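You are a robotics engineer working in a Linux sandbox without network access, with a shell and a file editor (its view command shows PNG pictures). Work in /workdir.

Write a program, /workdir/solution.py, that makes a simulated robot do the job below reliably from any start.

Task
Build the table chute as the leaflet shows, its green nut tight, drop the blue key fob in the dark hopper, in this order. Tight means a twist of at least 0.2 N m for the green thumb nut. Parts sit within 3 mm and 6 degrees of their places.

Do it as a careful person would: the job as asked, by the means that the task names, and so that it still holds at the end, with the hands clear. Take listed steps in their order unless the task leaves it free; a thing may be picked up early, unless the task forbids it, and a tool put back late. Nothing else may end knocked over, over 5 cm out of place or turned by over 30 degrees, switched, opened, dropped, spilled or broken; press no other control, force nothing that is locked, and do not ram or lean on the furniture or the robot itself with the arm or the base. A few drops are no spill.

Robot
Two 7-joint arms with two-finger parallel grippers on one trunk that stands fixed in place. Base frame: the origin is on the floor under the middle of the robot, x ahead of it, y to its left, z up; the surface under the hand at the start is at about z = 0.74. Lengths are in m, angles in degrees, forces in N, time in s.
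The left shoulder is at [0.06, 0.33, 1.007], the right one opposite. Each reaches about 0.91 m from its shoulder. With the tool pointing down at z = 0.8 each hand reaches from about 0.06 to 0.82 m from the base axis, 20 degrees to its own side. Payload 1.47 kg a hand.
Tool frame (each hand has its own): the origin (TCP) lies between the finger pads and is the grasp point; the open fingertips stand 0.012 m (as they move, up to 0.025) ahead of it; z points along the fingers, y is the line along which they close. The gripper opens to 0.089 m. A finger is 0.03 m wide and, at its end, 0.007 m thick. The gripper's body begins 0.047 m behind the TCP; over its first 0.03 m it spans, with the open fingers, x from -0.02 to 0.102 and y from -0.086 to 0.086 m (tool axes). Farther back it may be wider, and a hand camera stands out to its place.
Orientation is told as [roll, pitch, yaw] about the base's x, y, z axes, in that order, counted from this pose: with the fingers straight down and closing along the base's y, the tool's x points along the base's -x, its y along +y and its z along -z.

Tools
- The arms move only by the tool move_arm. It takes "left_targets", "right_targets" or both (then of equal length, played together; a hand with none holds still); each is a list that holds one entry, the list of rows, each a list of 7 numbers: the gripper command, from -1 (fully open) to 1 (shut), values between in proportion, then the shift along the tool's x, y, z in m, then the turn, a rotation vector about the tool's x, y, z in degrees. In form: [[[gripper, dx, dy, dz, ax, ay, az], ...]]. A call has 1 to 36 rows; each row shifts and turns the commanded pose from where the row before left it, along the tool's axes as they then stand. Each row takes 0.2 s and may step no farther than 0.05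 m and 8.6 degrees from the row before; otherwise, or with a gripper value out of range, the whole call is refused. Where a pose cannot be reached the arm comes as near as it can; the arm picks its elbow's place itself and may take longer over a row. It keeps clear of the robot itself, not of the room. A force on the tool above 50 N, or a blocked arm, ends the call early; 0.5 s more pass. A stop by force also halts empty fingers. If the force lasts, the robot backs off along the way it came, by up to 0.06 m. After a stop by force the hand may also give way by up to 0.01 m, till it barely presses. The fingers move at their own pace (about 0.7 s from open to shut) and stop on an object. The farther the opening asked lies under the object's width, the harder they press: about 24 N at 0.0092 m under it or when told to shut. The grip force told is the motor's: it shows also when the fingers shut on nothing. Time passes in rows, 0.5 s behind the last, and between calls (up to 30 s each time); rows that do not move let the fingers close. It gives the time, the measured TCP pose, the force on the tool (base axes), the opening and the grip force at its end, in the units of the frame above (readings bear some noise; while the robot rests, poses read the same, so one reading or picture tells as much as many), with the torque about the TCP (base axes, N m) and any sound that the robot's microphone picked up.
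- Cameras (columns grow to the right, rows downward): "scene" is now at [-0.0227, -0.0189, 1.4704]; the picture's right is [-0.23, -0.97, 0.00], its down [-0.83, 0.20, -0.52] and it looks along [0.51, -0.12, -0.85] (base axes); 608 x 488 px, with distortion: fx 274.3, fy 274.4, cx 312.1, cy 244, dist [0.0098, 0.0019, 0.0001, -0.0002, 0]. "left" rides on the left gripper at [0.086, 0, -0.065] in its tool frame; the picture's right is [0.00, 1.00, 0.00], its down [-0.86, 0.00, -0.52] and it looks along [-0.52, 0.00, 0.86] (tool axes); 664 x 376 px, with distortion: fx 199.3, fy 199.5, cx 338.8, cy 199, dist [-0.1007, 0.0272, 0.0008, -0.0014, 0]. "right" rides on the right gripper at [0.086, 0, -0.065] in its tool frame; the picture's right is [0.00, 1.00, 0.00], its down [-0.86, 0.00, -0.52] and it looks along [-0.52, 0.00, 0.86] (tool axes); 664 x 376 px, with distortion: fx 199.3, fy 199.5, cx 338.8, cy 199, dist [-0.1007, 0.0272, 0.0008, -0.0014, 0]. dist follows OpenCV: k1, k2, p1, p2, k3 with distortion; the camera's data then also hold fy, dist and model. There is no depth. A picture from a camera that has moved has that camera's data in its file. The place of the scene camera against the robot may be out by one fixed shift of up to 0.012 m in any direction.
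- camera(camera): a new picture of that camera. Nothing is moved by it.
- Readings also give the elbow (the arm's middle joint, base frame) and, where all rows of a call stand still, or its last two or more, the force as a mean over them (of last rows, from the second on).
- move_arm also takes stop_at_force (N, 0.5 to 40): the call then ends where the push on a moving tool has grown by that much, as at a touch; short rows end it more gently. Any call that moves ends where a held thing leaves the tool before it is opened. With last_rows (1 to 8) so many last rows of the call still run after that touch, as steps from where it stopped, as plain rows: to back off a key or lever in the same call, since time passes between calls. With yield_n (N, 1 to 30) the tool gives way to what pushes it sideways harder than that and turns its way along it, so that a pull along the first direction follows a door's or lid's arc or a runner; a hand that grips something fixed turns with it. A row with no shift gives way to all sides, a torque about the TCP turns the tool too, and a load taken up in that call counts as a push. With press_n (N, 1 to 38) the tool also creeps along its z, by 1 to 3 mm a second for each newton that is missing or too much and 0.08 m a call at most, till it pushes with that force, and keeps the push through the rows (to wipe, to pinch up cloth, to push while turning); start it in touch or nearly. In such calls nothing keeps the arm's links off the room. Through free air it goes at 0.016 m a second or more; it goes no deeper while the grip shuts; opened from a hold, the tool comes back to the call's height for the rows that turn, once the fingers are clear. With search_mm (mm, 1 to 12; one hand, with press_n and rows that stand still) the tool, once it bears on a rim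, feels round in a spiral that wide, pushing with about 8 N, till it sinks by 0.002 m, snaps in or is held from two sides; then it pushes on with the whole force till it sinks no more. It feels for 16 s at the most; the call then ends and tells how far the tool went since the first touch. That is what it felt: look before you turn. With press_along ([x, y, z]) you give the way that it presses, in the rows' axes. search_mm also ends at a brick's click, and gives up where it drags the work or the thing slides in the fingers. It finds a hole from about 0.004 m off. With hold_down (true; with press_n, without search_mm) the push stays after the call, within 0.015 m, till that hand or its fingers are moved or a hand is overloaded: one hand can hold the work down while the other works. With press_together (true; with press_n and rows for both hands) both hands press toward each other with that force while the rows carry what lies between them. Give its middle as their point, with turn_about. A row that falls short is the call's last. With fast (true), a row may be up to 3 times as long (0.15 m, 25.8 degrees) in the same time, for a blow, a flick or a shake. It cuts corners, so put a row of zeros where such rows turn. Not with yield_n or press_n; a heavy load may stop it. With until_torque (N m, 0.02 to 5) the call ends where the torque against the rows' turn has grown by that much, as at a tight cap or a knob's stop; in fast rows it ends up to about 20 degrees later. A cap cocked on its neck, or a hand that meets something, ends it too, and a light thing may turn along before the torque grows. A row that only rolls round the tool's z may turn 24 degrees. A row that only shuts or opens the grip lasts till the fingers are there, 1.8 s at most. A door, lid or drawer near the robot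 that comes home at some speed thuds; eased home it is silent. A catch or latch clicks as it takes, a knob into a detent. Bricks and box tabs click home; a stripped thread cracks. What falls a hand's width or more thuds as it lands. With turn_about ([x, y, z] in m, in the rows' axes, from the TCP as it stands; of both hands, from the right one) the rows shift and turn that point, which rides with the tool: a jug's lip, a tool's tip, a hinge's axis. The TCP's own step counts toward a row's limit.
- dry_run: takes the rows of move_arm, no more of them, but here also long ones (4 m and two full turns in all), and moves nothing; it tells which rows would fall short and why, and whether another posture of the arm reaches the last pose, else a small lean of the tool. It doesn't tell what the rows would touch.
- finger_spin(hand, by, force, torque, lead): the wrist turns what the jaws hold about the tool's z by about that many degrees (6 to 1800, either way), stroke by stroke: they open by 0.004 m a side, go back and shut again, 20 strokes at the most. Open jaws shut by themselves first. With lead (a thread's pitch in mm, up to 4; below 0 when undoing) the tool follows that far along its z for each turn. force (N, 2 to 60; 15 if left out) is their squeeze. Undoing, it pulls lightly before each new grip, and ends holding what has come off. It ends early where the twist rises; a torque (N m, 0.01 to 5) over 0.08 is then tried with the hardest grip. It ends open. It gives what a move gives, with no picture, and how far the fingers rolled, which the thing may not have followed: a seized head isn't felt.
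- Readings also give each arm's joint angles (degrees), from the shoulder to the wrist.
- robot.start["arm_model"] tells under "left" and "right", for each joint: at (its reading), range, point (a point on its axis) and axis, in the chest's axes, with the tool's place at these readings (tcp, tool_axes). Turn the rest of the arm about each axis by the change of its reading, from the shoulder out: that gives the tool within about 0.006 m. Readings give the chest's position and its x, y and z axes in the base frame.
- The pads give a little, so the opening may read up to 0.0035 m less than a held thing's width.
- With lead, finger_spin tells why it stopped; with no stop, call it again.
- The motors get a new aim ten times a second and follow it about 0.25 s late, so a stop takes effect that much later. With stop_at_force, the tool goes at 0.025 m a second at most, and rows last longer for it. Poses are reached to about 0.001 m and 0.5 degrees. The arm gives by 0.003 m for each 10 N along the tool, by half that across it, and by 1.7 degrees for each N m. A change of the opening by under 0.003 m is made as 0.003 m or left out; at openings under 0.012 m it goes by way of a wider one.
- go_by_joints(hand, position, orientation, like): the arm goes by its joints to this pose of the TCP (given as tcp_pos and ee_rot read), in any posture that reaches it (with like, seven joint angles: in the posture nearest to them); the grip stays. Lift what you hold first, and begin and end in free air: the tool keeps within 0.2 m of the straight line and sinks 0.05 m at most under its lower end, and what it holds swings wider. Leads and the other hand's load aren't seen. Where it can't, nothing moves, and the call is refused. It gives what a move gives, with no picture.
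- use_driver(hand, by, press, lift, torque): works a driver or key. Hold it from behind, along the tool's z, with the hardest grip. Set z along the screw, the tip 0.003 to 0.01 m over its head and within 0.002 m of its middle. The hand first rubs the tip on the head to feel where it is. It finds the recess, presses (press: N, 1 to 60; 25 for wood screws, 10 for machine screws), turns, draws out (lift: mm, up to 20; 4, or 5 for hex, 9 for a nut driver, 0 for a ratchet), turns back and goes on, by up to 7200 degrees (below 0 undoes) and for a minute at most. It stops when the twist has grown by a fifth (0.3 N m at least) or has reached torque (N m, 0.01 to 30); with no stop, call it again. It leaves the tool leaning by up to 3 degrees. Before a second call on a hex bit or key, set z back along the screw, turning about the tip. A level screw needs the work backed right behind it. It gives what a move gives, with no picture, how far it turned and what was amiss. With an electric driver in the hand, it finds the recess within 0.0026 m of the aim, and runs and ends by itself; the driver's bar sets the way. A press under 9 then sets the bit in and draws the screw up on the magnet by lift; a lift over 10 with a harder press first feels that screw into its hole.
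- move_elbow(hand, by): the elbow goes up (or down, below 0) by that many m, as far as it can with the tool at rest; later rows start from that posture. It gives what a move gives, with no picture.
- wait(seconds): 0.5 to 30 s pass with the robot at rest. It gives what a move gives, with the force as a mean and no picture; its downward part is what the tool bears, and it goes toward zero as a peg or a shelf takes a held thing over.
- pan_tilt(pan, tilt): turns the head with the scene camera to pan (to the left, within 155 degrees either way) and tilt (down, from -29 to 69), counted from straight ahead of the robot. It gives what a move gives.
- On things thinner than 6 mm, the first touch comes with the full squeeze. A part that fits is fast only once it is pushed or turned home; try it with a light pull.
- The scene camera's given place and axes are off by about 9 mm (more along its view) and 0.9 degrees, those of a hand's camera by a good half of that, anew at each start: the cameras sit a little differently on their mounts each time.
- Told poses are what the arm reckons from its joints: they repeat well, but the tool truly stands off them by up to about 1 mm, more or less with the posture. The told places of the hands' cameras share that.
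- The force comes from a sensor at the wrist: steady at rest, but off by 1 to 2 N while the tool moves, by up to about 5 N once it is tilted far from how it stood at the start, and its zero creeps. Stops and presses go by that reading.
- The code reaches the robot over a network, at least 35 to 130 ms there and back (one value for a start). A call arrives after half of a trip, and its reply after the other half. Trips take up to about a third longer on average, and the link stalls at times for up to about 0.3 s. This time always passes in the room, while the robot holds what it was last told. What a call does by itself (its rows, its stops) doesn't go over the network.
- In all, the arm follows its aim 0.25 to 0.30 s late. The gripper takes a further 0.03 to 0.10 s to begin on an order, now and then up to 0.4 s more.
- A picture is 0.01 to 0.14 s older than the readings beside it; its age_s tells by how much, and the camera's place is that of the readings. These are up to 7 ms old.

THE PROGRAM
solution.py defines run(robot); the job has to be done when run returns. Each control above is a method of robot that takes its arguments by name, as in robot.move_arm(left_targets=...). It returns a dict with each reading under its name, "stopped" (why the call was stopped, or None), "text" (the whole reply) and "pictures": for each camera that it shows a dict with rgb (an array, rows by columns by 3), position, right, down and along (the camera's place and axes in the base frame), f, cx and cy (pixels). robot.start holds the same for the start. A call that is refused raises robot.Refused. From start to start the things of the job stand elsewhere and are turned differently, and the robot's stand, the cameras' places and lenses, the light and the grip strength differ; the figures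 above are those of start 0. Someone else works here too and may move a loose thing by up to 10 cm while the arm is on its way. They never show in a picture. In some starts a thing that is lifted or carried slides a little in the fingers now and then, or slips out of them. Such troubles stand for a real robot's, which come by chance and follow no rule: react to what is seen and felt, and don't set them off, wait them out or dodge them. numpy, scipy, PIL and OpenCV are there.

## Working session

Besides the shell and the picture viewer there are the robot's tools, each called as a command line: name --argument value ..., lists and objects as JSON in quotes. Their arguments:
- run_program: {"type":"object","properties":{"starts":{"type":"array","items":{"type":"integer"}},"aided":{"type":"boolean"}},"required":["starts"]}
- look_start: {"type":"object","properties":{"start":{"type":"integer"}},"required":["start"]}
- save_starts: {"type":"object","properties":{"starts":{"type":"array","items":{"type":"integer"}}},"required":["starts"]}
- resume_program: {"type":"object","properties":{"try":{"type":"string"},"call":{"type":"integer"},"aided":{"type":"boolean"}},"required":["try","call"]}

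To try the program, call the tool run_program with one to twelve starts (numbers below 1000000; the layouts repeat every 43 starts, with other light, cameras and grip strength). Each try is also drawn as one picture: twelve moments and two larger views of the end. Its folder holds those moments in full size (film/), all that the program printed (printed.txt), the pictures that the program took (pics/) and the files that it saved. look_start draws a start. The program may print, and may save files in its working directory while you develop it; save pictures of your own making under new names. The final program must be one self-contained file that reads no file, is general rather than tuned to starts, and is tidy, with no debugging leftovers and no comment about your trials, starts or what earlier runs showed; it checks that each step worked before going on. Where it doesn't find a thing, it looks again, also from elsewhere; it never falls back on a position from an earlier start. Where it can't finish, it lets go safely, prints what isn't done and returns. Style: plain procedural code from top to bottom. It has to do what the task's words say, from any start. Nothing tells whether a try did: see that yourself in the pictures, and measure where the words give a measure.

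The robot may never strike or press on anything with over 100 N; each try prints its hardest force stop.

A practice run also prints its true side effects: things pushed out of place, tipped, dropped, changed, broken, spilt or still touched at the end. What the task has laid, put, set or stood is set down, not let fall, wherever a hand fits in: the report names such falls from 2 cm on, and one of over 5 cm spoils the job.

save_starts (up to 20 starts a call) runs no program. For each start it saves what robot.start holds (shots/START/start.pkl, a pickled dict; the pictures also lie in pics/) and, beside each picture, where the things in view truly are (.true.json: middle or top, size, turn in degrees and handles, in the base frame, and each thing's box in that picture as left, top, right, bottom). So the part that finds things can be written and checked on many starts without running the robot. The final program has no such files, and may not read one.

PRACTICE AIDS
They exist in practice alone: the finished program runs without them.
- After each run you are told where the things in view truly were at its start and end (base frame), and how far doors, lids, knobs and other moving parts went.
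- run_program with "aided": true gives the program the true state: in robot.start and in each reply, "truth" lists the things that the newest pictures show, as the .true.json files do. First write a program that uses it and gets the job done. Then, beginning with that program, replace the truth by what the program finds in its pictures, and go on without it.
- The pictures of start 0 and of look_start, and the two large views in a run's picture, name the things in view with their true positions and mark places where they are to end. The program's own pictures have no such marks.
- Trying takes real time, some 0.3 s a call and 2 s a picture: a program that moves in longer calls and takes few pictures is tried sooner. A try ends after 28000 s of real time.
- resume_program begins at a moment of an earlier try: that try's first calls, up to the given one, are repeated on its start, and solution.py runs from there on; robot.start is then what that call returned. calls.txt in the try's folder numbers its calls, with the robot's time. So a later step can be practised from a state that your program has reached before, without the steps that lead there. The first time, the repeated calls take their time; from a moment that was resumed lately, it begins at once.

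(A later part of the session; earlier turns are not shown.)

```bash
cd /workdir && wc -l src/*.py && cat mk.sh && cat src/a_head.py src/b_solid.py src/c_arm.py src/d_models.py
```

```text
   74 src/a_head.py
  115 src/b_solid.py
   90 src/c_arm.py
  176 src/d_models.py
  231 src/e_vision.py
   94 src/f_motion.py
  264 src/g_find.py
  395 src/h_plan.py
  153 src/i_route.py
  342 src/j_work.py
 1934 total
#!/bin/sh
cd /workdir && cat src/*.py $1 dev/tail.py > solution.py && python3 -c "import ast;ast.parse(open('solution.py').read())" && wc -l solution.py
"""Builds the table chute from its leaflet, tightens its nut and drops the key fob in its hopper.

Every thing is a small solid model. The hand cameras fit these models to the edges in their
pictures, a planner picks grips that the arms reach without touching anything else, and each
part is felt home and then looked at before the next one is fetched.
"""
import cv2
import numpy as np
from scipy.spatial import ConvexHull
from scipy.spatial.transform import Rotation

MM = 0.001
UP = np.array([0.0, 0.0, 1.0])
FINGERS_DOWN = np.diag([-1.0, 1.0, -1.0])
HANDS = ("left", "right")


# ---------------------------------------------------------------- poses (4 x 4 matrices)

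def pose_of(place=(0, 0, 0), axes=None):
    pose = np.eye(4)
    pose[:3, 3] = place
    if axes is not None:
        pose[:3, :3] = axes
    return pose


def shift(x=0.0, y=0.0, z=0.0):
    return pose_of((x, y, z))


def turn(axis, degrees):
    c, s = np.cos(np.radians(degrees)), np.sin(np.radians(degrees))
    i, j = {"x": (1, 2), "y": (2, 0), "z": (0, 1)}[axis]
    pose = np.eye(4)
    pose[i, i], pose[i, j], pose[j, i], pose[j, j] = c, -s, s, c
    return pose


def inverse(pose):
    return pose_of(-pose[:3, :3].T @ pose[:3, 3], pose[:3, :3].T)


def carry(pose, points):
    return points @ pose[:3, :3].T + pose[:3, 3]


def raised(pose, height):
    return shift(z=height) @ pose


def from_step(step):
    """The pose for a shift (m) followed by a rotation vector (rad)."""
    return pose_of(step[:3], cv2.Rodrigues(np.array(step[3:6], float))[0])


def to_step(pose):
    return np.r_[pose[:3, 3], Rotation.from_matrix(pose[:3, :3]).as_rotvec()]


def apart(a, b):
    """Distance (m) and angle (degrees) between two poses."""
    step = to_step(inverse(a) @ b)
    return np.linalg.norm(step[:3]), np.degrees(np.linalg.norm(step[3:]))


def heading(pose):
    return np.degrees(np.arctan2(pose[1, 0], pose[0, 0]))


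def unit(vectors):
    return vectors / np.maximum(np.linalg.norm(vectors, axis=-1, keepdims=True), 1e-12)


# ---------------------------------------------------------------- solids: unions of convex pieces

def box(x0, x1, y0, y1, z0, z1):
    return np.array([(x, y, z) for x in (x0, x1) for y in (y0, y1) for z in (z0, z1)], float)


def upright(outline, z0, z1):
    return np.array([(x, y, z) for z in (z0, z1) for x, y in outline], float)


def sideways(profile, y0, y1):
    return np.array([(x, y, z) for y in (y0, y1) for x, z in profile], float)


def circle(radius, count, x=0.0, y=0.0):
    angles = np.arange(count) * 2 * np.pi / count
    return np.c_[x + radius * np.cos(angles), y + radius * np.sin(angles)]


def cut_corners(x0, x1, y0, y1, cut):
    return [(x0 + cut, y0), (x1 - cut, y0), (x1, y0 + cut), (x1, y1 - cut),
            (x1 - cut, y1), (x0 + cut, y1), (x0, y1 - cut), (x0, y0 + cut)]


def walls(x, y, levels):
    """Four walls round (x, y). A level is (z, inner half x, inner half y, outer half x, outer half y)."""
    corners = [(1, 1), (-1, 1), (-1, -1), (1, -1), (1, 1)]
    return [np.array([(x + sx * level[k], y + sy * level[k + 1], level[0])
                      for sx, sy in corners[side:side + 2] for level in levels for k in (1, 3)])
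            for side in range(4)]


def convex_piece(corners):
    """The planes of a convex piece, and its edges as (corner, corner, plane, plane)."""
    hull = ConvexHull(corners)
    planes, face_of = [], []
    for plane in hull.equations:
        same = [k for k, known in enumerate(planes) if plane[:3] @ known[:3] > 0.99995]
        if not same:
            planes.append(plane)
        face_of.append(same[0] if same else len(planes) - 1)
    edges = []
    for k, triangle in enumerate(hull.simplices):
        for corner, other in enumerate(hull.neighbors[k]):
            if other > k and face_of[other] != face_of[k]:
                edges.append((*np.delete(triangle, corner), face_of[k], face_of[other]))
    return np.array(planes), edges


def depth_in(model, points):
    """How far each point lies outside the solid (below 0: inside)."""
    heights = points @ model["planes"][:, :3].T + model["planes"][:, 3]
    return np.maximum.reduceat(heights, model["first"], axis=1).min(axis=1)


def solid(pieces, spacing=2.0, marks=()):
    """A model from convex pieces (mm), with sample points along the edges that show.

    Marks are further lines on its faces, each as (one end, other end, the face's normal).
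    """
    pieces = [piece * MM for piece in pieces]
    hulls = [convex_piece(piece) for piece in pieces]
    corners = np.vstack(pieces)
    middle = (corners.min(axis=0) + corners.max(axis=0)) / 2
    model = {"corners": corners, "middle": middle, "half": corners.max(axis=0) - middle,
             "radius": np.linalg.norm(corners - middle, axis=1).max(),
             "cuts": np.cumsum([len(piece) for piece in pieces[:-1]]),
             "planes": np.vstack([planes for planes, _ in hulls]),
             "first": np.cumsum([0] + [len(planes) for planes, _ in hulls[:-1]])}
    lines = [(piece[a], piece[b], planes[left, :3], planes[right, :3], 0)
             for piece, (planes, edges) in zip(pieces, hulls) for a, b, left, right in edges]
    lines += [(np.array(a) * MM, np.array(b) * MM, normal, normal, 1) for a, b, normal in marks]
    rows = []
    for a, b, left, right, is_mark in lines:
        count = int(round(np.linalg.norm(b - a) / (spacing * MM)))
        rows += [np.r_[a + (k + 0.5) / count * (b - a), unit(b - a), left, right, is_mark] for k in range(count)]
    points, along, left, right, is_mark = np.split(np.array(rows), [3, 6, 9, 12], axis=1)
    is_mark = is_mark[:, 0] > 0
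    shows, seam = np.zeros((2, len(points)), bool)
    for face, other in ((left, right), (right, left)):
        inward = 0.3 * MM * unit(face * np.sum(face * other, axis=1, keepdims=True) - other)
        above = 0.05 * MM * face
        bare = depth_in(model, points + inward + above) > 0
        flush = (depth_in(model, points - inward + above) > 0) & (depth_in(model, points - inward - above) < 0)
        shows |= bare
        seam |= bare & flush
    keep = np.flatnonzero(shows & ~seam | is_mark)
    keep = keep[np.sort(np.unique(np.round(points[keep] / (0.2 * MM)), axis=0, return_index=True)[1])]
    model.update(points=points[keep], along=along[keep], left=left[keep], right=right[keep],
                 sharp=(is_mark | (np.sum(left * right, axis=1) < 0.85))[keep])
    return model


def hidden_by(model, eye, points):
    """Which points the solid hides from the eye; both are given in the solid's frame."""
    start = model["planes"][:, :3] @ eye + model["planes"][:, 3] + 0.1 * MM
    slope = (points - eye) @ model["planes"][:, :3].T
    slope[np.abs(slope) < 1e-12] = 1e-12
    reach = -start / slope
    enter = np.maximum.reduceat(np.where(slope < 0, reach, 0.0), model["first"], axis=1)
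    leave = np.minimum.reduceat(np.where(slope > 0, reach, 1.0), model["first"], axis=1)
    return (enter < leave).any(axis=1)


def edges_seen(model, eye):
    """The edge samples that an eye in the solid's frame sees, and which of them are outlines."""
    sight = unit(eye - model["points"])
    left, right = np.sum(sight * model["left"], axis=1), np.sum(sight * model["right"], axis=1)
    outline = left * right < 0
    crease = (np.minimum(left, right) > 0.12) & model["sharp"]
    index = np.flatnonzero(outline | crease)
    index = index[~hidden_by(model, eye, model["points"][index])]
    return index, outline[index]


# ---------------------------------------------------------------- the arms' geometry

def spins(axis, angles):
    """Rotation matrices about y or z for an array of angles (rad)."""
    c, s = np.cos(angles), np.sin(angles)
    out = np.zeros(np.shape(angles) + (3, 3))
    i, j, k = (2, 0, 1) if axis == "y" else (0, 1, 2)
    out[..., i, i], out[..., i, j], out[..., j, i], out[..., j, j], out[..., k, k] = c, -s, s, c, 1.0
    return out


def arm_geometry(start, hand):
    """The arm's joints and tool at zero joint angles, counted from its shoulder."""
    told = start["arm_model"][hand]
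    moved, points, axes = np.eye(4), [], []
    for angle, point, axis in zip(told["at"], np.array(told["point"]), unit(np.array(told["axis"]))):
        points.append(carry(moved, point))
        axes.append(moved[:3, :3] @ axis)
        moved = moved @ shift(*point) @ from_step(np.r_[0, 0, 0, -np.radians(angle) * axis]) @ shift(*-point)
    in_plane = np.array([1.0, 0.0, 1.0])
    return {"shoulder": points[0] + start["chest position"], "signs": np.sign(np.sum(axes, axis=1)),
            "elbow": (points[3] - points[0]) * in_plane, "forearm": (points[5] - points[3]) * in_plane,
            "reach": (carry(moved, np.array(told["tcp"])) - points[5]) * in_plane,
            "tool": np.round(moved[:3, :3] @ np.array(told["tool_axes"]).T), "range": np.array(told["range"])}


def arm_poses(arm, joints):
    """Tool poses, elbows and wrists for rows of joint angles."""
    a = np.radians(np.atleast_2d(joints)) * arm["signs"]
    upper = spins("z", a[:, 0]) @ spins("y", a[:, 1]) @ spins("z", a[:, 2])
    fore = upper @ spins("y", a[:, 3])
    palm = fore @ spins("z", a[:, 4]) @ spins("y", a[:, 5])
    elbows = arm["shoulder"] + upper @ arm["elbow"]
    wrists = elbows + fore @ arm["forearm"]
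    tools = np.tile(np.eye(4), (len(a), 1, 1))
    tools[:, :3, :3] = palm @ spins("z", a[:, 6]) @ arm["tool"]
    tools[:, :3, 3] = wrists + palm @ arm["reach"]
    return tools, elbows, wrists


def all_postures(arm, tool):
    """Joint angles that reach the tool pose, solved in closed form for each angle of the last joint."""
    last = np.radians(np.arange(-170.0, 171.0, 2.0))
    palm = tool[:3, :3] @ arm["tool"].T @ spins("z", -last)
    wrist = tool[:3, 3] - palm @ arm["reach"] - arm["shoulder"]
    upper, fore = arm["elbow"], arm["forearm"]
    bend = (np.sum(wrist ** 2, axis=1) - upper @ upper - fore @ fore) / (2 * np.linalg.norm(upper) * np.linalg.norm(fore))
    fourth = np.arccos(np.clip(bend, -1, 1)) + np.arctan2(upper[0], upper[2]) - np.arctan2(fore[0], fore[2])
    in_fore = spins("y", -fourth) @ upper + fore
    in_palm = np.einsum("nji,nj->ni", palm, wrist)
    sine = -in_palm[:, 1] / in_fore[:, 0]
    ok = (np.abs(bend) < 0.985) & (np.abs(sine) < 1)
    last, palm, fourth, in_fore, in_palm, sine = last[ok], palm[ok], fourth[ok], in_fore[ok], in_palm[ok], sine[ok]
    found = []
    for fifth in (np.arcsin(sine), np.pi - np.arcsin(sine)):
        sixth = np.arctan2(in_fore[:, 0] * np.cos(fifth), in_fore[:, 2]) - np.arctan2(in_palm[:, 0], in_palm[:, 2])
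        top = palm @ spins("y", -sixth) @ spins("z", -fifth) @ spins("y", -fourth)
        for way in (1, -1):
            found.append(np.c_[np.arctan2(way * top[:, 1, 2], way * top[:, 0, 2]),
                               way * np.arccos(np.clip(top[:, 2, 2], -1, 1)),
                               np.arctan2(way * top[:, 2, 1], -way * top[:, 2, 0]), fourth, fifth, sixth, last])
    joints = (np.degrees(np.vstack(found)) * arm["signs"] + 180) % 360 - 180
    return joints[((joints > arm["range"][:, 0] + 5) & (joints < arm["range"][:, 1] - 5)).all(axis=1)]


def posture_costs(arm, joints):
    """Low for an arm with its elbow up, away from the trunk, the other shoulder, its stops and from full stretch."""
    tools, elbows, wrists = arm_poses(arm, joints)
    to_shoulder = np.linalg.norm(tools[0, :3] @ (0.06, 0, -0.1, 1) - arm["shoulder"] * (1, -1, 1))
    slack = np.minimum(joints - arm["range"][:, 0], arm["range"][:, 1] - joints)
    cost = np.sum(np.maximum(30 - slack, 0) ** 2, axis=1) / 250
    cost += (joints[:, 2] / 60) ** 2 + (joints[:, 4] / 50) ** 2 + (joints[:, 0] / 150) ** 2
    cost += (np.maximum(50 - joints[:, 3], 0) / 12) ** 2 + (np.maximum(10 - joints[:, 5], 0) / 15) ** 2
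    cost += (np.maximum(1.12 - elbows[:, 2], 0) / 0.03) ** 2 + (np.maximum(0.9 - wrists[:, 2], 0) / 0.03) ** 2
    cost += (np.maximum(0.22 - np.linalg.norm(elbows[:, :2], axis=1), 0) / 0.02) ** 2
    return cost + (max(0.27 - to_shoulder, 0) / 0.015) ** 2


def best_posture(arm, tool, near=None):
    """The easiest joint angles for a tool pose and their cost, or (None, inf)."""
    joints = all_postures(arm, tool)
    if not len(joints):
        return None, np.inf
    cost = posture_costs(arm, joints)
    if near is not None:
        cost = cost + np.sum(((joints - near) / 60) ** 2, axis=1)
    best = np.argmin(cost)
    return (joints[best], cost[best]) if cost[best] < 12 else (None, np.inf)


# ---------------------------------------------------------------- the kit and the hand (sizes in mm)

SOCKET_Y = {"short pillar": 95.0, "medium pillar": 162.0, "tall pillar": 229.0}
PILLAR_HEIGHT = {"short pillar": 66.0, "medium pillar": 102.0, "tall pillar": 145.0}
PILLAR_UNDER = {"low section": "short pillar", "medium section": "medium pillar", "high section": "tall pillar"}
PLATE_TOP, BOARD_TOP = 8.0, 6.0
MAST_X, MAST_Y, MAST_TOP, TENON_TOP, STUD_TOP = 81.7, 227.8, 222.0, 234.3, 244.4
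SIGN_SLOT, GUARD_SLOT = (-47.8, 162.0), (0.0, -88.1)
HOPPER_HOLE, HOPPER_ARM, HOPPER_RIM = 81.7, 14.0, 44.0
NUT_HEIGHT = 13.0
RACKED = {"print board": {"fob": -74.8, "sign": 67.8}, "pillar board": {"tall pillar": -60.0, "medium pillar": 0.0}}


def pocket(x, y, inner, outer, z0, z1):
    return walls(x, y, [(z, *inner, *outer) for z in (z0, z1)])


def bar(x, y, z0, z1):
    """A 20 mm profile and the lips of its four grooves."""
    lips = [[(x + 9.9 * a - side * b, y + 9.9 * b + side * a, z) for z in (z0, z1)] + [(a, b, 0)]
            for a, b in ((1, 0), (0, 1), (-1, 0), (0, -1)) for side in (2.3, -2.3)]
    return [box(x - 9.9, x + 9.9, y - 9.9, y + 9.9, z0, z1)], lips


def plate_model():
    pieces, lips = bar(MAST_X, MAST_Y, PLATE_TOP, MAST_TOP)
    pieces += [upright(cut_corners(-79.8, 79.8, -98, 263.7, 3), 0, PLATE_TOP), box(79.8, 103.6, 200.7, 255.5, 0, PLATE_TOP),
               upright(cut_corners(MAST_X - 6.8, MAST_X + 6.8, MAST_Y - 6.8, MAST_Y + 6.8, 0.1), MAST_TOP, TENON_TOP),
               upright(circle(2.8, 8, MAST_X, MAST_Y), TENON_TOP, STUD_TOP)]
    for y in SOCKET_Y.values():
        pieces += pocket(0, y, (10.6, 10.6), (13.4, 13.4), PLATE_TOP, 25)
    pieces += pocket(*SIGN_SLOT, (3, 30.7), (5.6, 33.3), PLATE_TOP, 17.5)
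    pieces += pocket(*GUARD_SLOT, (20.6, 3.8), (23.2, 7), PLATE_TOP, 25)
    return solid(pieces, 4.0, lips)


def section_model(back, wall_top, floor):
    """A slide section; x runs downhill."""
    profile = [(back, 0), (32.4, 0)] + wall_top
    pieces = [sideways(profile, 25, 27.8), sideways(profile, -27.8, -25),
              sideways([(-32.4, 0), (32.4, 0), (32.4, 8), (-32.4, floor)], -25, 25)]
    if back < -32.4:
        pieces.append(box(back, -32.4, -25, 25, 0, wall_top[-1][1]))
    return solid(pieces, 2.5)


def hopper_model():
    near, far = HOPPER_HOLE - 7.5, HOPPER_HOLE + 7.5
    throat = (14.3, 24, 24, 27.7, 27.7)
    pieces = walls(0, 0, [(0, *throat[1:]), throat]) + walls(0, 0, [throat, (HOPPER_RIM, 37.8, 37.8, 41.4, 41.4)])
    pieces += [box(-16, 16, 27.7, near, 0, HOPPER_ARM), box(-16, 16, far, 97.6, 0, HOPPER_ARM),
               box(-16, -7.5, near, far, 0, HOPPER_ARM), box(7.5, 16, near, far, 0, HOPPER_ARM)]
    return solid(pieces, 2.5)


def guard_model():
    """The guard stands on its tab, and its head leans toward +y."""
    levels = [(0, 20.1, 0), (35.3, 20.1, 0), (54.2, 29, 0), (84.4, 29, 13.7), (90.4, 23, 16.4)]
    rings = [[(side * half, y + skin, z) for side in (1, -1) for skin in (-2.8, 2.8)] for z, half, y in levels]
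    return solid([np.array(sum(rings[a:b], []), float) for a, b in ((0, 2), (1, 3), (2, 5))])


def dish_body():
    inner, outer = circle(68, 16), circle(76, 16)
    return solid([upright(outer, 0, 3)] + [upright([inner[k - 1], inner[k], outer[k - 1], outer[k]], 3, 49.5)
                                           for k in range(16)], 6.0)


def kit_models():
    lip = upright(circle(67.7, 48), 49, 49)
    stations = (32.4, 16.2, 0, -16.2, -32.4)
    bow = [(10.4 + 22 * np.cos(a), 60.8 + 22 * np.sin(a)) for a in np.linspace(0, np.pi / 2, 6)]
    pillar_board = [upright(cut_corners(-90, 90, -29.7, 29.7, 3), 0, BOARD_TOP)]
    for x in (-60, 0, 60):
        pillar_board += pocket(x, 0, (11.6, 11.6), (14.2, 14.2), BOARD_TOP, 22.2)
    print_board = [upright(cut_corners(-109.7, 109.7, -36, 36, 3), 0, BOARD_TOP)]
    print_board += pocket(-74.8, 0, (23.7, 4.1), (26.3, 6.6), BOARD_TOP, 11.5)
    print_board += pocket(-5, 0, (21.3, 6), (24.2, 8.7), BOARD_TOP, 21.7)
    print_board += pocket(67.8, 0, (31.1, 4), (33.6, 6.2), BOARD_TOP, 14)
    models = {
        "plate": plate_model(), "hopper": hopper_model(), "guard": guard_model(),
        "low section": section_model(-32.4, list(zip(stations, (36.4, 47.9, 57.1, 64, 68.2))), 40.3),
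        "medium section": section_model(-32.4, list(zip(stations, (36.6, 49.9, 61, 69.6, 75.2))), 47.3),
        "high section": section_model(-35.6, bow + [(-35.6, 82.8)], 50.5),
        "nut": solid([upright(circle(13.6, 24), 0, NUT_HEIGHT)], 1.2),
        "sign": solid([box(-30, 30, -2.4, 2.4, 0, 33.5)]),
        "fob": solid([sideways(cut_corners(-22.3, 22.3, 0, 18.6, 2.5), -2.8, 2.8)], 1.2),
        "pillar board": solid(pillar_board, 3.0), "print board": solid(print_board, 3.0),
        "dish": solid([upright(circle(71.5, 48), 48.4, 49)], 4.8, [(lip[k], lip[k + 1], UP) for k in range(48)]),
        "leaflet": solid([sideways([(-96, 0), (96, 0), (49, 276)], -210, 210)], 6.0)}
    for name, height in PILLAR_HEIGHT.items():
        pieces, lips = bar(0, 0, 0, height)
        models[name] = solid(pieces, 2.5, lips)
    for board, pieces in (("pillar board", pillar_board), ("print board", print_board)):
        models["full " + board] = solid(pieces + [models[name]["corners"] / MM + (x, 0, BOARD_TOP)
                                                  for name, x in RACKED[board].items()], 3.0)
    return models


def knuckle(width, lead=0):
    """Where a finger's main joint, or a point so many degrees on along its arc, stands at an opening (y, z in mm)."""
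    angle = np.arcsin((width / 2 - 9) / 55) + np.radians(lead)
    return 35 + 55 * np.sin(angle), 55 * np.cos(angle) - 90.9


def fingertip(width):
    """How far the fingertips stand ahead of the TCP (mm)."""
    return knuckle(width)[1] + 61


def slab(outline, half):
    return np.array([(x, y, z) for x in (-half, half) for y, z in outline], float)


def hand_model(width, fingers_only=False):
    """The gripper with its camera and wrist at an opening (mm), in the tool frame."""
    key = (round(width), fingers_only)
    if key not in HAND_MODELS:
        (y, z), (outer_y, outer_z), pad = knuckle(key[0]), knuckle(key[0], 28), key[0] / 2
        finger = [box(-15.5, 15.5, pad, pad + 7, z + 18, z + 61), box(-8, 8, pad + 3, pad + 13.5, z + 14, z + 52),
                  slab([(pad + 3, z + 21), (pad + 13.5, z + 21), (y + 7, z + 2), (outer_y + 2, outer_z + 1), (42, -97)], 9),
                  slab([(y - 10, z + 19), (y - 22, z + 17), (14, -72), (27, -80), (y + 2, z)], 15.5)]
        body = np.vstack([upright(cut_corners(-20, 28, -49, 49, 8), -47, -55),
                          upright(cut_corners(-28, 31, -53, 53, 12), -75, -90),
                          upright(cut_corners(-39, 39, -48, 48, 22), -135, -150)])
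        rest = [body, box(-55, -25, -16, 16, -118, -80), box(-10, 10, -55, 55, -177, -135), upright(circle(44, 8), -150, -290),
                sideways([(30, -123), (36, -131), (100, -85), (94, -77)], -7, 7),
                sideways([(96, -61), (76, -73), (90, -98), (109, -86)], -16, 16)]
        HAND_MODELS[key] = solid(finger + [piece * (1, -1, 1) for piece in finger] + ([] if fingers_only else rest), 7.0)
    return HAND_MODELS[key]


def open_pads():
    """The outlines of the open fingers' pads that a hand's own camera sees against the room."""
    outline = [(-15.6, -30), (15.6, -30), (15.6, 9.1), (13.6, 11.1), (-13.6, 11.1), (-15.6, 9.1)]
    model = solid([sideways(outline, 45.1, 51.7), sideways(outline, -51.7, -45.1)], 0.8)
    x, _, z = model["points"].T / MM
    keep = z > np.where(x < 0, -17, 3)
    return {**model, **{key: model[key][keep] for key in ("points", "along", "left", "right")}, "sharp": z[keep] > np.inf}


def resting_on(name, down):
    """The pose in which a thing touches level ground with this direction of its own pointing down."""
    pose = pose_of(axes=Rotation.align_vectors([-UP], [down])[0].as_matrix())
    return raised(pose, -carry(pose, MODELS[name]["corners"])[:, 2].min())


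def stances_of(name):
    """The ways in which a thing can rest on level ground, its usual one first."""
    foot, sides = (0, 0, -1), [(1, 0, 0), (-1, 0, 0), (0, 1, 0), (0, -1, 0)]
    downs = {"guard": [(0, 0.984, -0.178), (0, -1, 0)], "sign": [foot, (0, 1, 0)], "fob": [foot, (0, 1, 0)],
             "hopper": [foot, (0, 0, 1), (0.95, 0, -0.3), (-0.95, 0, -0.3)],
             **{part: [foot, (1, 0, 0)] for part in (*PILLAR_HEIGHT, "nut")},
             **{section: [foot] + sides for section in PILLAR_UNDER}}.get(name, [])
    head_over_an_edge = shift(z=2.8 * MM) @ turn("x", -90)
    return ([resting_on(name, down) for down in downs] or [np.eye(4)]) + [head_over_an_edge] * (name == "guard")


def leanings_of(name):
    """Tilts that come near to each way in which a thing can lean; a thing's symmetry spares some."""
    if name in PILLAR_HEIGHT or name == "nut":
        return [resting_on(name, (np.cos(angle), 0, -np.sin(angle))) for angle in np.radians(range(8, 81, 9))]
    heights, angles = np.linspace(-0.99, 0.99, 90), np.arange(90) * np.pi * (3 - 5 ** 0.5)
    downs = np.c_[np.sqrt(1 - heights ** 2)[:, None] * np.c_[np.cos(angles), np.sin(angles)], heights]
    return [resting_on(name, down) for down in downs if name not in ("sign", "fob") or down[1] > 0 > down[2]]


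HAND_MODELS = {}
MODELS, OPEN_PADS = kit_models(), open_pads()
BODIES = {**MODELS, "dish": dish_body()}
STANCES = {name: stances_of(name) for name in MODELS}
PLACES = {}         # the pose of each thing that has been found, in the base frame
BUILT = []          # the parts that are home
MOUNTS = {}         # for each hand camera: its true pose in the frame that the robot tells for it
```

```bash
cd /workdir && cat src/e_vision.py src/f_motion.py
```

```text
# ---------------------------------------------------------------- pictures

def make_view(hand, picture, tool, width):
    """A picture of a hand camera, with the hand's pose and opening (mm) when it was taken."""
    u, _, vt = np.linalg.svd(np.stack([picture["right"], picture["down"], picture["along"]], axis=1))
    image = cv2.GaussianBlur(np.asarray(picture["rgb"], np.float32), (0, 0), 0.7)
    view = {"hand": hand, "image": image, "told": pose_of(picture["position"], u @ vt), "tool": tool, "width": width,
            "lens": (picture["f"], picture.get("fy", picture["f"]), picture["cx"], picture["cy"]),
            "dist": np.array(picture.get("dist", np.zeros(5)), float), "maps": {}}
    view["clear"] = clear_of_hand(view)
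    return view


def eye_of(view):
    return view["told"] @ MOUNTS[view["hand"]]


def project(view, points):
    """Pixels for points in the camera's frame; those behind it land far outside the picture."""
    fx, fy, cx, cy = view["lens"]
    k1, k2, p1, p2, _ = view["dist"]
    depth = np.maximum(points[..., 2], 1e-3)
    x, y = points[..., 0] / depth, points[..., 1] / depth
    r2 = np.minimum(x * x + y * y, 6.0)
    scale = 1 + k1 * r2 + k2 * r2 * r2
    return np.stack([fx * (x * scale + 2 * p1 * x * y + p2 * (r2 + 2 * x * x)) + cx,
                     fy * (y * scale + p1 * (r2 + 2 * y * y) + 2 * p2 * x * y) + cy], axis=-1)


def pixels_of(view, points):
    return project(view, carry(inverse(eye_of(view)), points))


def look_up(table, pixels):
    """The values of a per-pixel table at these pixels; its border stands for all that lies outside."""
    column = np.clip(pixels[..., 0] + 0.5, 0, table.shape[1] - 1).astype(int)
    row = np.clip(pixels[..., 1] + 0.5, 0, table.shape[0] - 1).astype(int)
    return table[row, column]


def clear_of_hand(view):
    """1 where the picture shows neither its own rim nor its own hand, with room for an uncertain mount."""
    clear = np.zeros(view["image"].shape[:2], np.uint8)
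    clear[5:-5, 5:-5] = 1
    hand = hand_model(view["width"])
    points = carry(inverse(eye_of(view)) @ view["tool"], hand["corners"])
    for piece in np.split(points, hand["cuts"])[:8]:
        outline = cv2.convexHull(project(view, piece[piece[:, 2] > 0.01]).astype(np.int32))
        cv2.fillConvexPoly(clear, outline, 0)
        cv2.polylines(clear, [outline], True, 0, 10)
    clear[int(view["lens"][3] + 0.62 * view["lens"][1]):] = 0
    return clear


def edge_field(view, blur):
    """The picture's edges as a field of (cos, sin) of twice their direction, strong ones counting about 1."""
    if blur not in view["maps"]:
        dx, dy = (cv2.Sobel(view["image"], -1, *order, scale=1 / 8) for order in ((1, 0), (0, 1)))
        field = np.dstack([np.mean(dx * dx - dy * dy, axis=2), np.mean(2 * dx * dy, axis=2)])
        power = np.linalg.norm(field, axis=2, keepdims=True)
        field /= np.sqrt(power) * (np.sqrt(power) + 8) + 8
        view["maps"][blur] = cv2.GaussianBlur(field * view["clear"][..., None], (0, 0), blur)
    return view["maps"][blur]


def colour_map(view, colour):
    """How much each pixel has the named colour (0 to 1), judged against the table's own colour."""
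    if "table" not in view["maps"]:
        around = carry(PLACES["plate"], np.mgrid[-0.18:0.2:0.01, -0.4:0.65:0.01, 0:1].reshape(3, -1).T)
        pixels = pixels_of(view, around)
        samples = look_up(view["image"], pixels)[look_up(view["clear"], pixels) > 0]
        samples = samples if len(samples) > 50 else view["image"].reshape(-1, 3)
        light = samples.sum(axis=1)
        table = np.median(samples[light >= np.median(light)], axis=0)
        red, green, blue = np.moveaxis(np.log((view["image"] + 8) / (table + 8)), 2, 0)
        bright, tint = (red + green + blue) / 3, blue - red
        marks = {"dark": np.minimum((-0.85 - bright) / 0.25, np.minimum(tint - 0.04, 0.55 - tint) / 0.08),
                 "grey": np.minimum((bright + 1.1) / 0.2, np.minimum(tint - 0.14, 0.6 - tint) / 0.08),
                 "orange": (red - green - 0.3) / 0.15,
                 "green": np.minimum(green - red - 0.35, green - blue + 0.1) / 0.15,
                 "blue": np.minimum(tint - 0.7, blue - green - 0.3) / 0.15,
                 "table": np.minimum((0.13 - np.abs(tint) - np.abs(green - red)) / 0.05, (bright + 1.0) / 0.2)}
        view["maps"].update({name: np.clip(mark + 0.5, 0, 1) for name, mark in marks.items()})
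    return view["maps"][colour]


# ---------------------------------------------------------------- fitting models to edges

def visible_edges(view, model, pose, blockers=(), in_hand=False):
    """Edge samples in view: their indices, pixels, normals in the picture, and which are outlines."""
    eye = eye_of(view)
    to_camera = inverse(eye) @ pose
    index, outline = edges_seen(model, inverse(to_camera)[:3, 3])
    points = carry(to_camera, model["points"][index])
    pixels = project(view, points)
    if in_hand:
        height, width = view["clear"].shape
        keep = (np.abs(pixels - (width / 2, height / 2)) < (width / 2 - 5, height / 2 - 5)).all(axis=1)
    else:
        keep = look_up(view["clear"], pixels) > 0
    keep &= points[:, 2] > 0.02
    for other, other_pose in blockers:
        to_other = inverse(other_pose)
        lens, targets = carry(to_other, eye[:3, 3]), carry(to_other @ eye, points)
        sight, offset = unit(targets - lens), other["middle"] - lens
        test = keep & (offset @ offset - (sight @ offset) ** 2 < other["radius"] ** 2)
        if test.any():
            keep[test] = ~hidden_by(other, lens, targets[test])
    index, points, pixels = index[keep], points[keep], pixels[keep]
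    along = unit(project(view, points + 1e-4 * model["along"][index] @ to_camera[:3, :3].T) - pixels)
    return index, pixels, along[:, ::-1] * (-1, 1), outline[keep]


def find_edges(view, pixels, normals, outline, reach):
    """For each sample, how far along its normal the picture's edge lies, and a weight (0: none there).

    A sample looks no farther than half way to the model's next edge, and inner edges that lie too
    close to another to be told apart are left out; these get the weight -1.
    """
    along = normals[:, ::-1] * (1, -1)
    across = normals @ pixels.T - np.sum(normals * pixels, axis=1, keepdims=True)
    beside = along @ pixels.T - np.sum(along * pixels, axis=1, keepdims=True)
    parallel = (np.abs(beside) < 2) & (np.abs(normals @ normals.T) > 0.9)
    before = np.where(parallel & (across < -0.35), across, -99).max(axis=1)
    behind = np.where(parallel & (across > 0.35), across, 99).min(axis=1)
    steps = np.arange(-reach - 1.5, reach + 1.6, 0.5)
    profile = 0
    for side in (-1, 0, 1):
        spots = ((pixels + side * along)[:, None] + steps[:, None] * normals[:, None]).astype(np.float32)
        profile = profile + cv2.remap(view["image"], spots[..., 0], spots[..., 1], cv2.INTER_CUBIC,
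                                      borderMode=cv2.BORDER_REPLICATE) / 3
    slope = np.sqrt(np.mean((profile[:, 2:] - profile[:, :-2]) ** 2, axis=2))
    steps, here = steps[2:-2], slope[:, 1:-1]
    peak = (here >= slope[:, :-2]) & (here > slope[:, 2:]) & (here > 2.0)
    peak &= steps > np.where(outline & (before > -2.5), -99, before / 2)[:, None]
    peak &= steps < np.where(outline & (behind < 2.5), 99, behind / 2)[:, None]
    merit = np.where(peak, np.sqrt(here) * np.exp(-0.5 * (steps / (0.6 * reach)) ** 2), 0)
    rows, best = np.arange(len(pixels)), merit.argmax(axis=1)
    a, b, c = slope[rows, best], slope[rows, best + 1], slope[rows, best + 2]
    offsets = steps[best] + 0.25 * (a - c) / np.minimum(a - 2 * b + c, -1e-6)
    weights = np.where(merit.max(axis=1) > 0, b / (b + 8), 0)
    return np.where(weights > 0, offsets, 0), np.where(outline | (np.minimum(-before, behind) > 2.2), weights, -1)


def edge_equations(view, model, pose, reach, blockers=(), in_hand=False):
    """Offsets (pixels), weights, and how the offsets answer to a step of the thing and of the camera."""
    index, pixels, normals, outline = visible_edges(view, model, pose, blockers, in_hand)
    if len(index) < 4:
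        return np.zeros(0), np.zeros(0), np.zeros((0, 6)), np.zeros((0, 6))
    offsets, weights = find_edges(view, pixels, normals, outline, reach)
    eye = eye_of(view)
    points = carry(inverse(eye) @ pose, model["points"][index])
    pull = np.stack([np.sum((project(view, points + 1e-5 * axis) - pixels) * normals, axis=1) / 1e-5
                     for axis in np.eye(3)], axis=1)
    base_pull, lever = pull @ eye[:3, :3].T, (model["points"][index] - model["middle"]) @ pose[:3, :3].T
    keep = weights >= 0
    return (offsets[keep], weights[keep], np.c_[base_pull, np.cross(lever, base_pull)][keep],
            -np.c_[pull, np.cross(points, pull)][keep])


def nudged(model, pose, step):
    """The pose after a step in base axes, turning about the thing's middle."""
    middle = carry(pose, model["middle"])
    return shift(*middle) @ from_step(step) @ shift(*-middle) @ pose


def robust_step(offsets, weights, slopes, stiffness, drift, reach):
    """The least-squares step that discounts stray edges; stiffness pulls the drift so far back to zero."""
    step = np.zeros(slopes.shape[1])
    for scale in (1.0, 0.5, 0.35, 0.35):
        trust = weights / (1 + ((offsets - slopes @ step) / (scale * reach)) ** 2) ** 2
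        step = np.linalg.solve(slopes.T @ (slopes * trust[:, None]) + stiffness,
                               slopes.T @ (trust * offsets) - stiffness @ drift)
    return step


def stiffness_of(millimetres, degrees, axes=np.eye(3), lever=np.zeros(3)):
    """The prior of a fit, from the play along and about three axes at a point that far from the thing's middle."""
    frame = np.kron(np.eye(2), axes.T)
    frame[:3, 3:] = axes.T @ np.cross(np.eye(3), lever).T
    return frame.T @ np.diag(1 / np.r_[np.array(millimetres) * MM, np.radians(degrees)] ** 2) @ frame


STANDING = stiffness_of((20, 20, 0.01), (0.005, 0.005, 20))
ROUND = stiffness_of((20, 20, 0.01), (0.005, 0.005, 0.005))
LOOSE = stiffness_of((20, 20, 8), (8, 8, 20))


def blockers_for(*names):
    return [(MODELS[name], pose) for name, pose in PLACES.items() if name not in names and name != "dish"]


def fit(model, pose, views, stiffness, blockers=(), reaches=(4, 3, 2, 2), in_hand=False):
    """The pose nearby that lays the model's edges on those in the views."""
    drift = np.zeros(6)
    for reach in reaches:
        parts = [edge_equations(view, model, pose, reach, blockers, in_hand) for view in views]
        offsets, weights, slopes = (np.concatenate([part[k] for part in parts]) for k in range(3))
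        step = robust_step(offsets, weights, slopes, stiffness, drift, reach)
        pose, drift = nudged(model, pose, step), drift + step
    return pose


def support(model, pose, views, blockers=(), in_hand=False):
    """How well the views bear the pose out (0 to 1); few edge samples count for little."""
    parts = [edge_equations(view, model, pose, 2, blockers, in_hand) for view in views]
    offsets, weights = (np.concatenate([part[k] for part in parts]) for k in range(2))
    agreed = np.minimum(weights / 0.5, 1) * np.exp(-0.5 * (offsets / 0.8) ** 2)
    return agreed.sum() / max(len(agreed), 80)


def sweep(model, poses, views, span, stride, blockers=(), blur=1.5, samples=110):
    """Slides each pose over a square of the table; gives (score, pose) of each one's best place, best first."""
    shifts = np.mgrid[-span:span + 1e-6:stride, -span:span + 1e-6:stride, 0:1].reshape(3, -1).T
    found = []
    for pose in poses:
        total, count = np.zeros(len(shifts)), 20
        for view in views:
            index, _, normals, _ = visible_edges(view, model, pose, blockers)
            some = slice(None, None, len(index) // samples + 1)
            index, normals = index[some], normals[some]
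            to_camera = inverse(eye_of(view))
            points = carry(to_camera @ pose, model["points"][index]) + (shifts @ to_camera[:3, :3].T)[:, None]
            field = look_up(edge_field(view, blur), project(view, points.astype(np.float32)))
            total += field[..., 0] @ (normals[:, 0] ** 2 - normals[:, 1] ** 2) + field[..., 1] @ (2 * normals.prod(axis=1))
            count += len(index)
        best = np.argmax(total)
        found.append((total[best] / count, shift(*shifts[best]) @ pose))
    return sorted(found, key=lambda entry: -entry[0])


# ---------------------------------------------------------------- moving a hand

OPEN = 89.0
SIDE = {"left": 1, "right": -1}
GIVE = 0.65 * MM                # how far a press drives the aim past the tool, for each newton
ARMS, GRIPS, READING = {}, {}, {}
AIMS = {}                       # the commanded pose of each tool; rows count from there
BUSY = {"hand": "right"}        # the hand that works; the other one is parked
HELD = {}                       # the name of what the busy hand holds, and its hold on it


def note(reply):
    READING.update(reply)
    return reply


def tool_of(hand):
    spin = Rotation.from_euler("xyz", READING[hand + "_ee_rot"], degrees=True)
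    return pose_of(READING[hand + "_tcp_pos"], spin.as_matrix() @ FINGERS_DOWN)


def joints_of(hand):
    return np.array(READING[hand + "_joint angles"], float)


def width_of(hand):
    return READING[hand + "_grip_width"] / MM


def force_of(hand):
    return np.array(READING[hand + "_force"], float)


def between(start, end, share):
    """The pose at this share of the straight way from start to end."""
    return start @ from_step(share * to_step(inverse(start) @ end))


def row(hand, step=np.zeros(6)):
    return [float(1 - 2 * GRIPS[hand] / OPEN), *map(float, step[:3]), *map(float, np.degrees(step[3:]))]


def send(robot, hand, rows, **guards):
    return note(robot.move_arm(**{hand + "_targets": [rows]}, **guards))


def glide(robot, hand, *targets, pace=0.045, **guards):
    """Moves the tool on straight lines through the targets; tells whether it got there unstopped."""
    poses = [AIMS[hand]]
    for target in targets:
        start = poses[-1]
        distance, angle = apart(start, target)
        count = int(max(distance / pace, angle / (16 if guards.get("fast") else 8))) + 1
        poses += [between(start, target, (k + 1) / count) for k in range(count)]
    rows = [row(hand, to_step(inverse(a) @ b)) for a, b in zip(poses, poses[1:])] + [row(hand)] * bool(targets)
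    free = all(not send(robot, hand, rows[first:first + 36], **guards)["stopped"] for first in range(0, len(rows), 36))
    distance, angle = apart(poses[-1], tool_of(hand))
    there = free and distance < 0.006 and angle < 4
    AIMS[hand] = poses[-1] if there else tool_of(hand)
    return there


def swing(robot, hand, target, joints, splits=3):
    """Moves the arm by its joints, in shorter legs if the robot refuses the whole; tells whether it got there."""
    angles = Rotation.from_matrix(target[:3, :3] @ FINGERS_DOWN).as_euler("xyz", degrees=True)
    try:
        reply = note(robot.go_by_joints(hand=hand, position=target[:3, 3].tolist(), orientation=angles.tolist(),
                                        like=joints.tolist()))
    except robot.Refused:
        halfway = (joints_of(hand) + joints) / 2
        legs = ((arm_poses(ARMS[hand], halfway)[0][0], halfway), (target, joints))
        return splits > 0 and all(swing(robot, hand, *leg, splits - 1) for leg in legs)
    AIMS[hand] = tool_of(hand) if reply["stopped"] else target
    return not reply["stopped"]


def press_down(robot, hand, newtons, **guards):
    send(robot, hand, [row(hand)] * 5, press_n=newtons, press_along=(-tool_of(hand)[2, :3]).tolist(), **guards)
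    AIMS[hand] = raised(tool_of(hand), -GIVE * np.clip(force_of(hand)[2], 0, newtons))


def set_grip(robot, hand, width):
    GRIPS[hand] = float(np.clip(width, 0, OPEN))
    send(robot, hand, [row(hand)])


def look(robot, hand):
    return make_view(hand, robot.camera(camera=hand)["pictures"][hand], tool_of(hand), width_of(hand))


def fingers_down(x, y, z, yaw):
    return shift(x, y, z) @ turn("z", yaw) @ pose_of(axes=FINGERS_DOWN)
```

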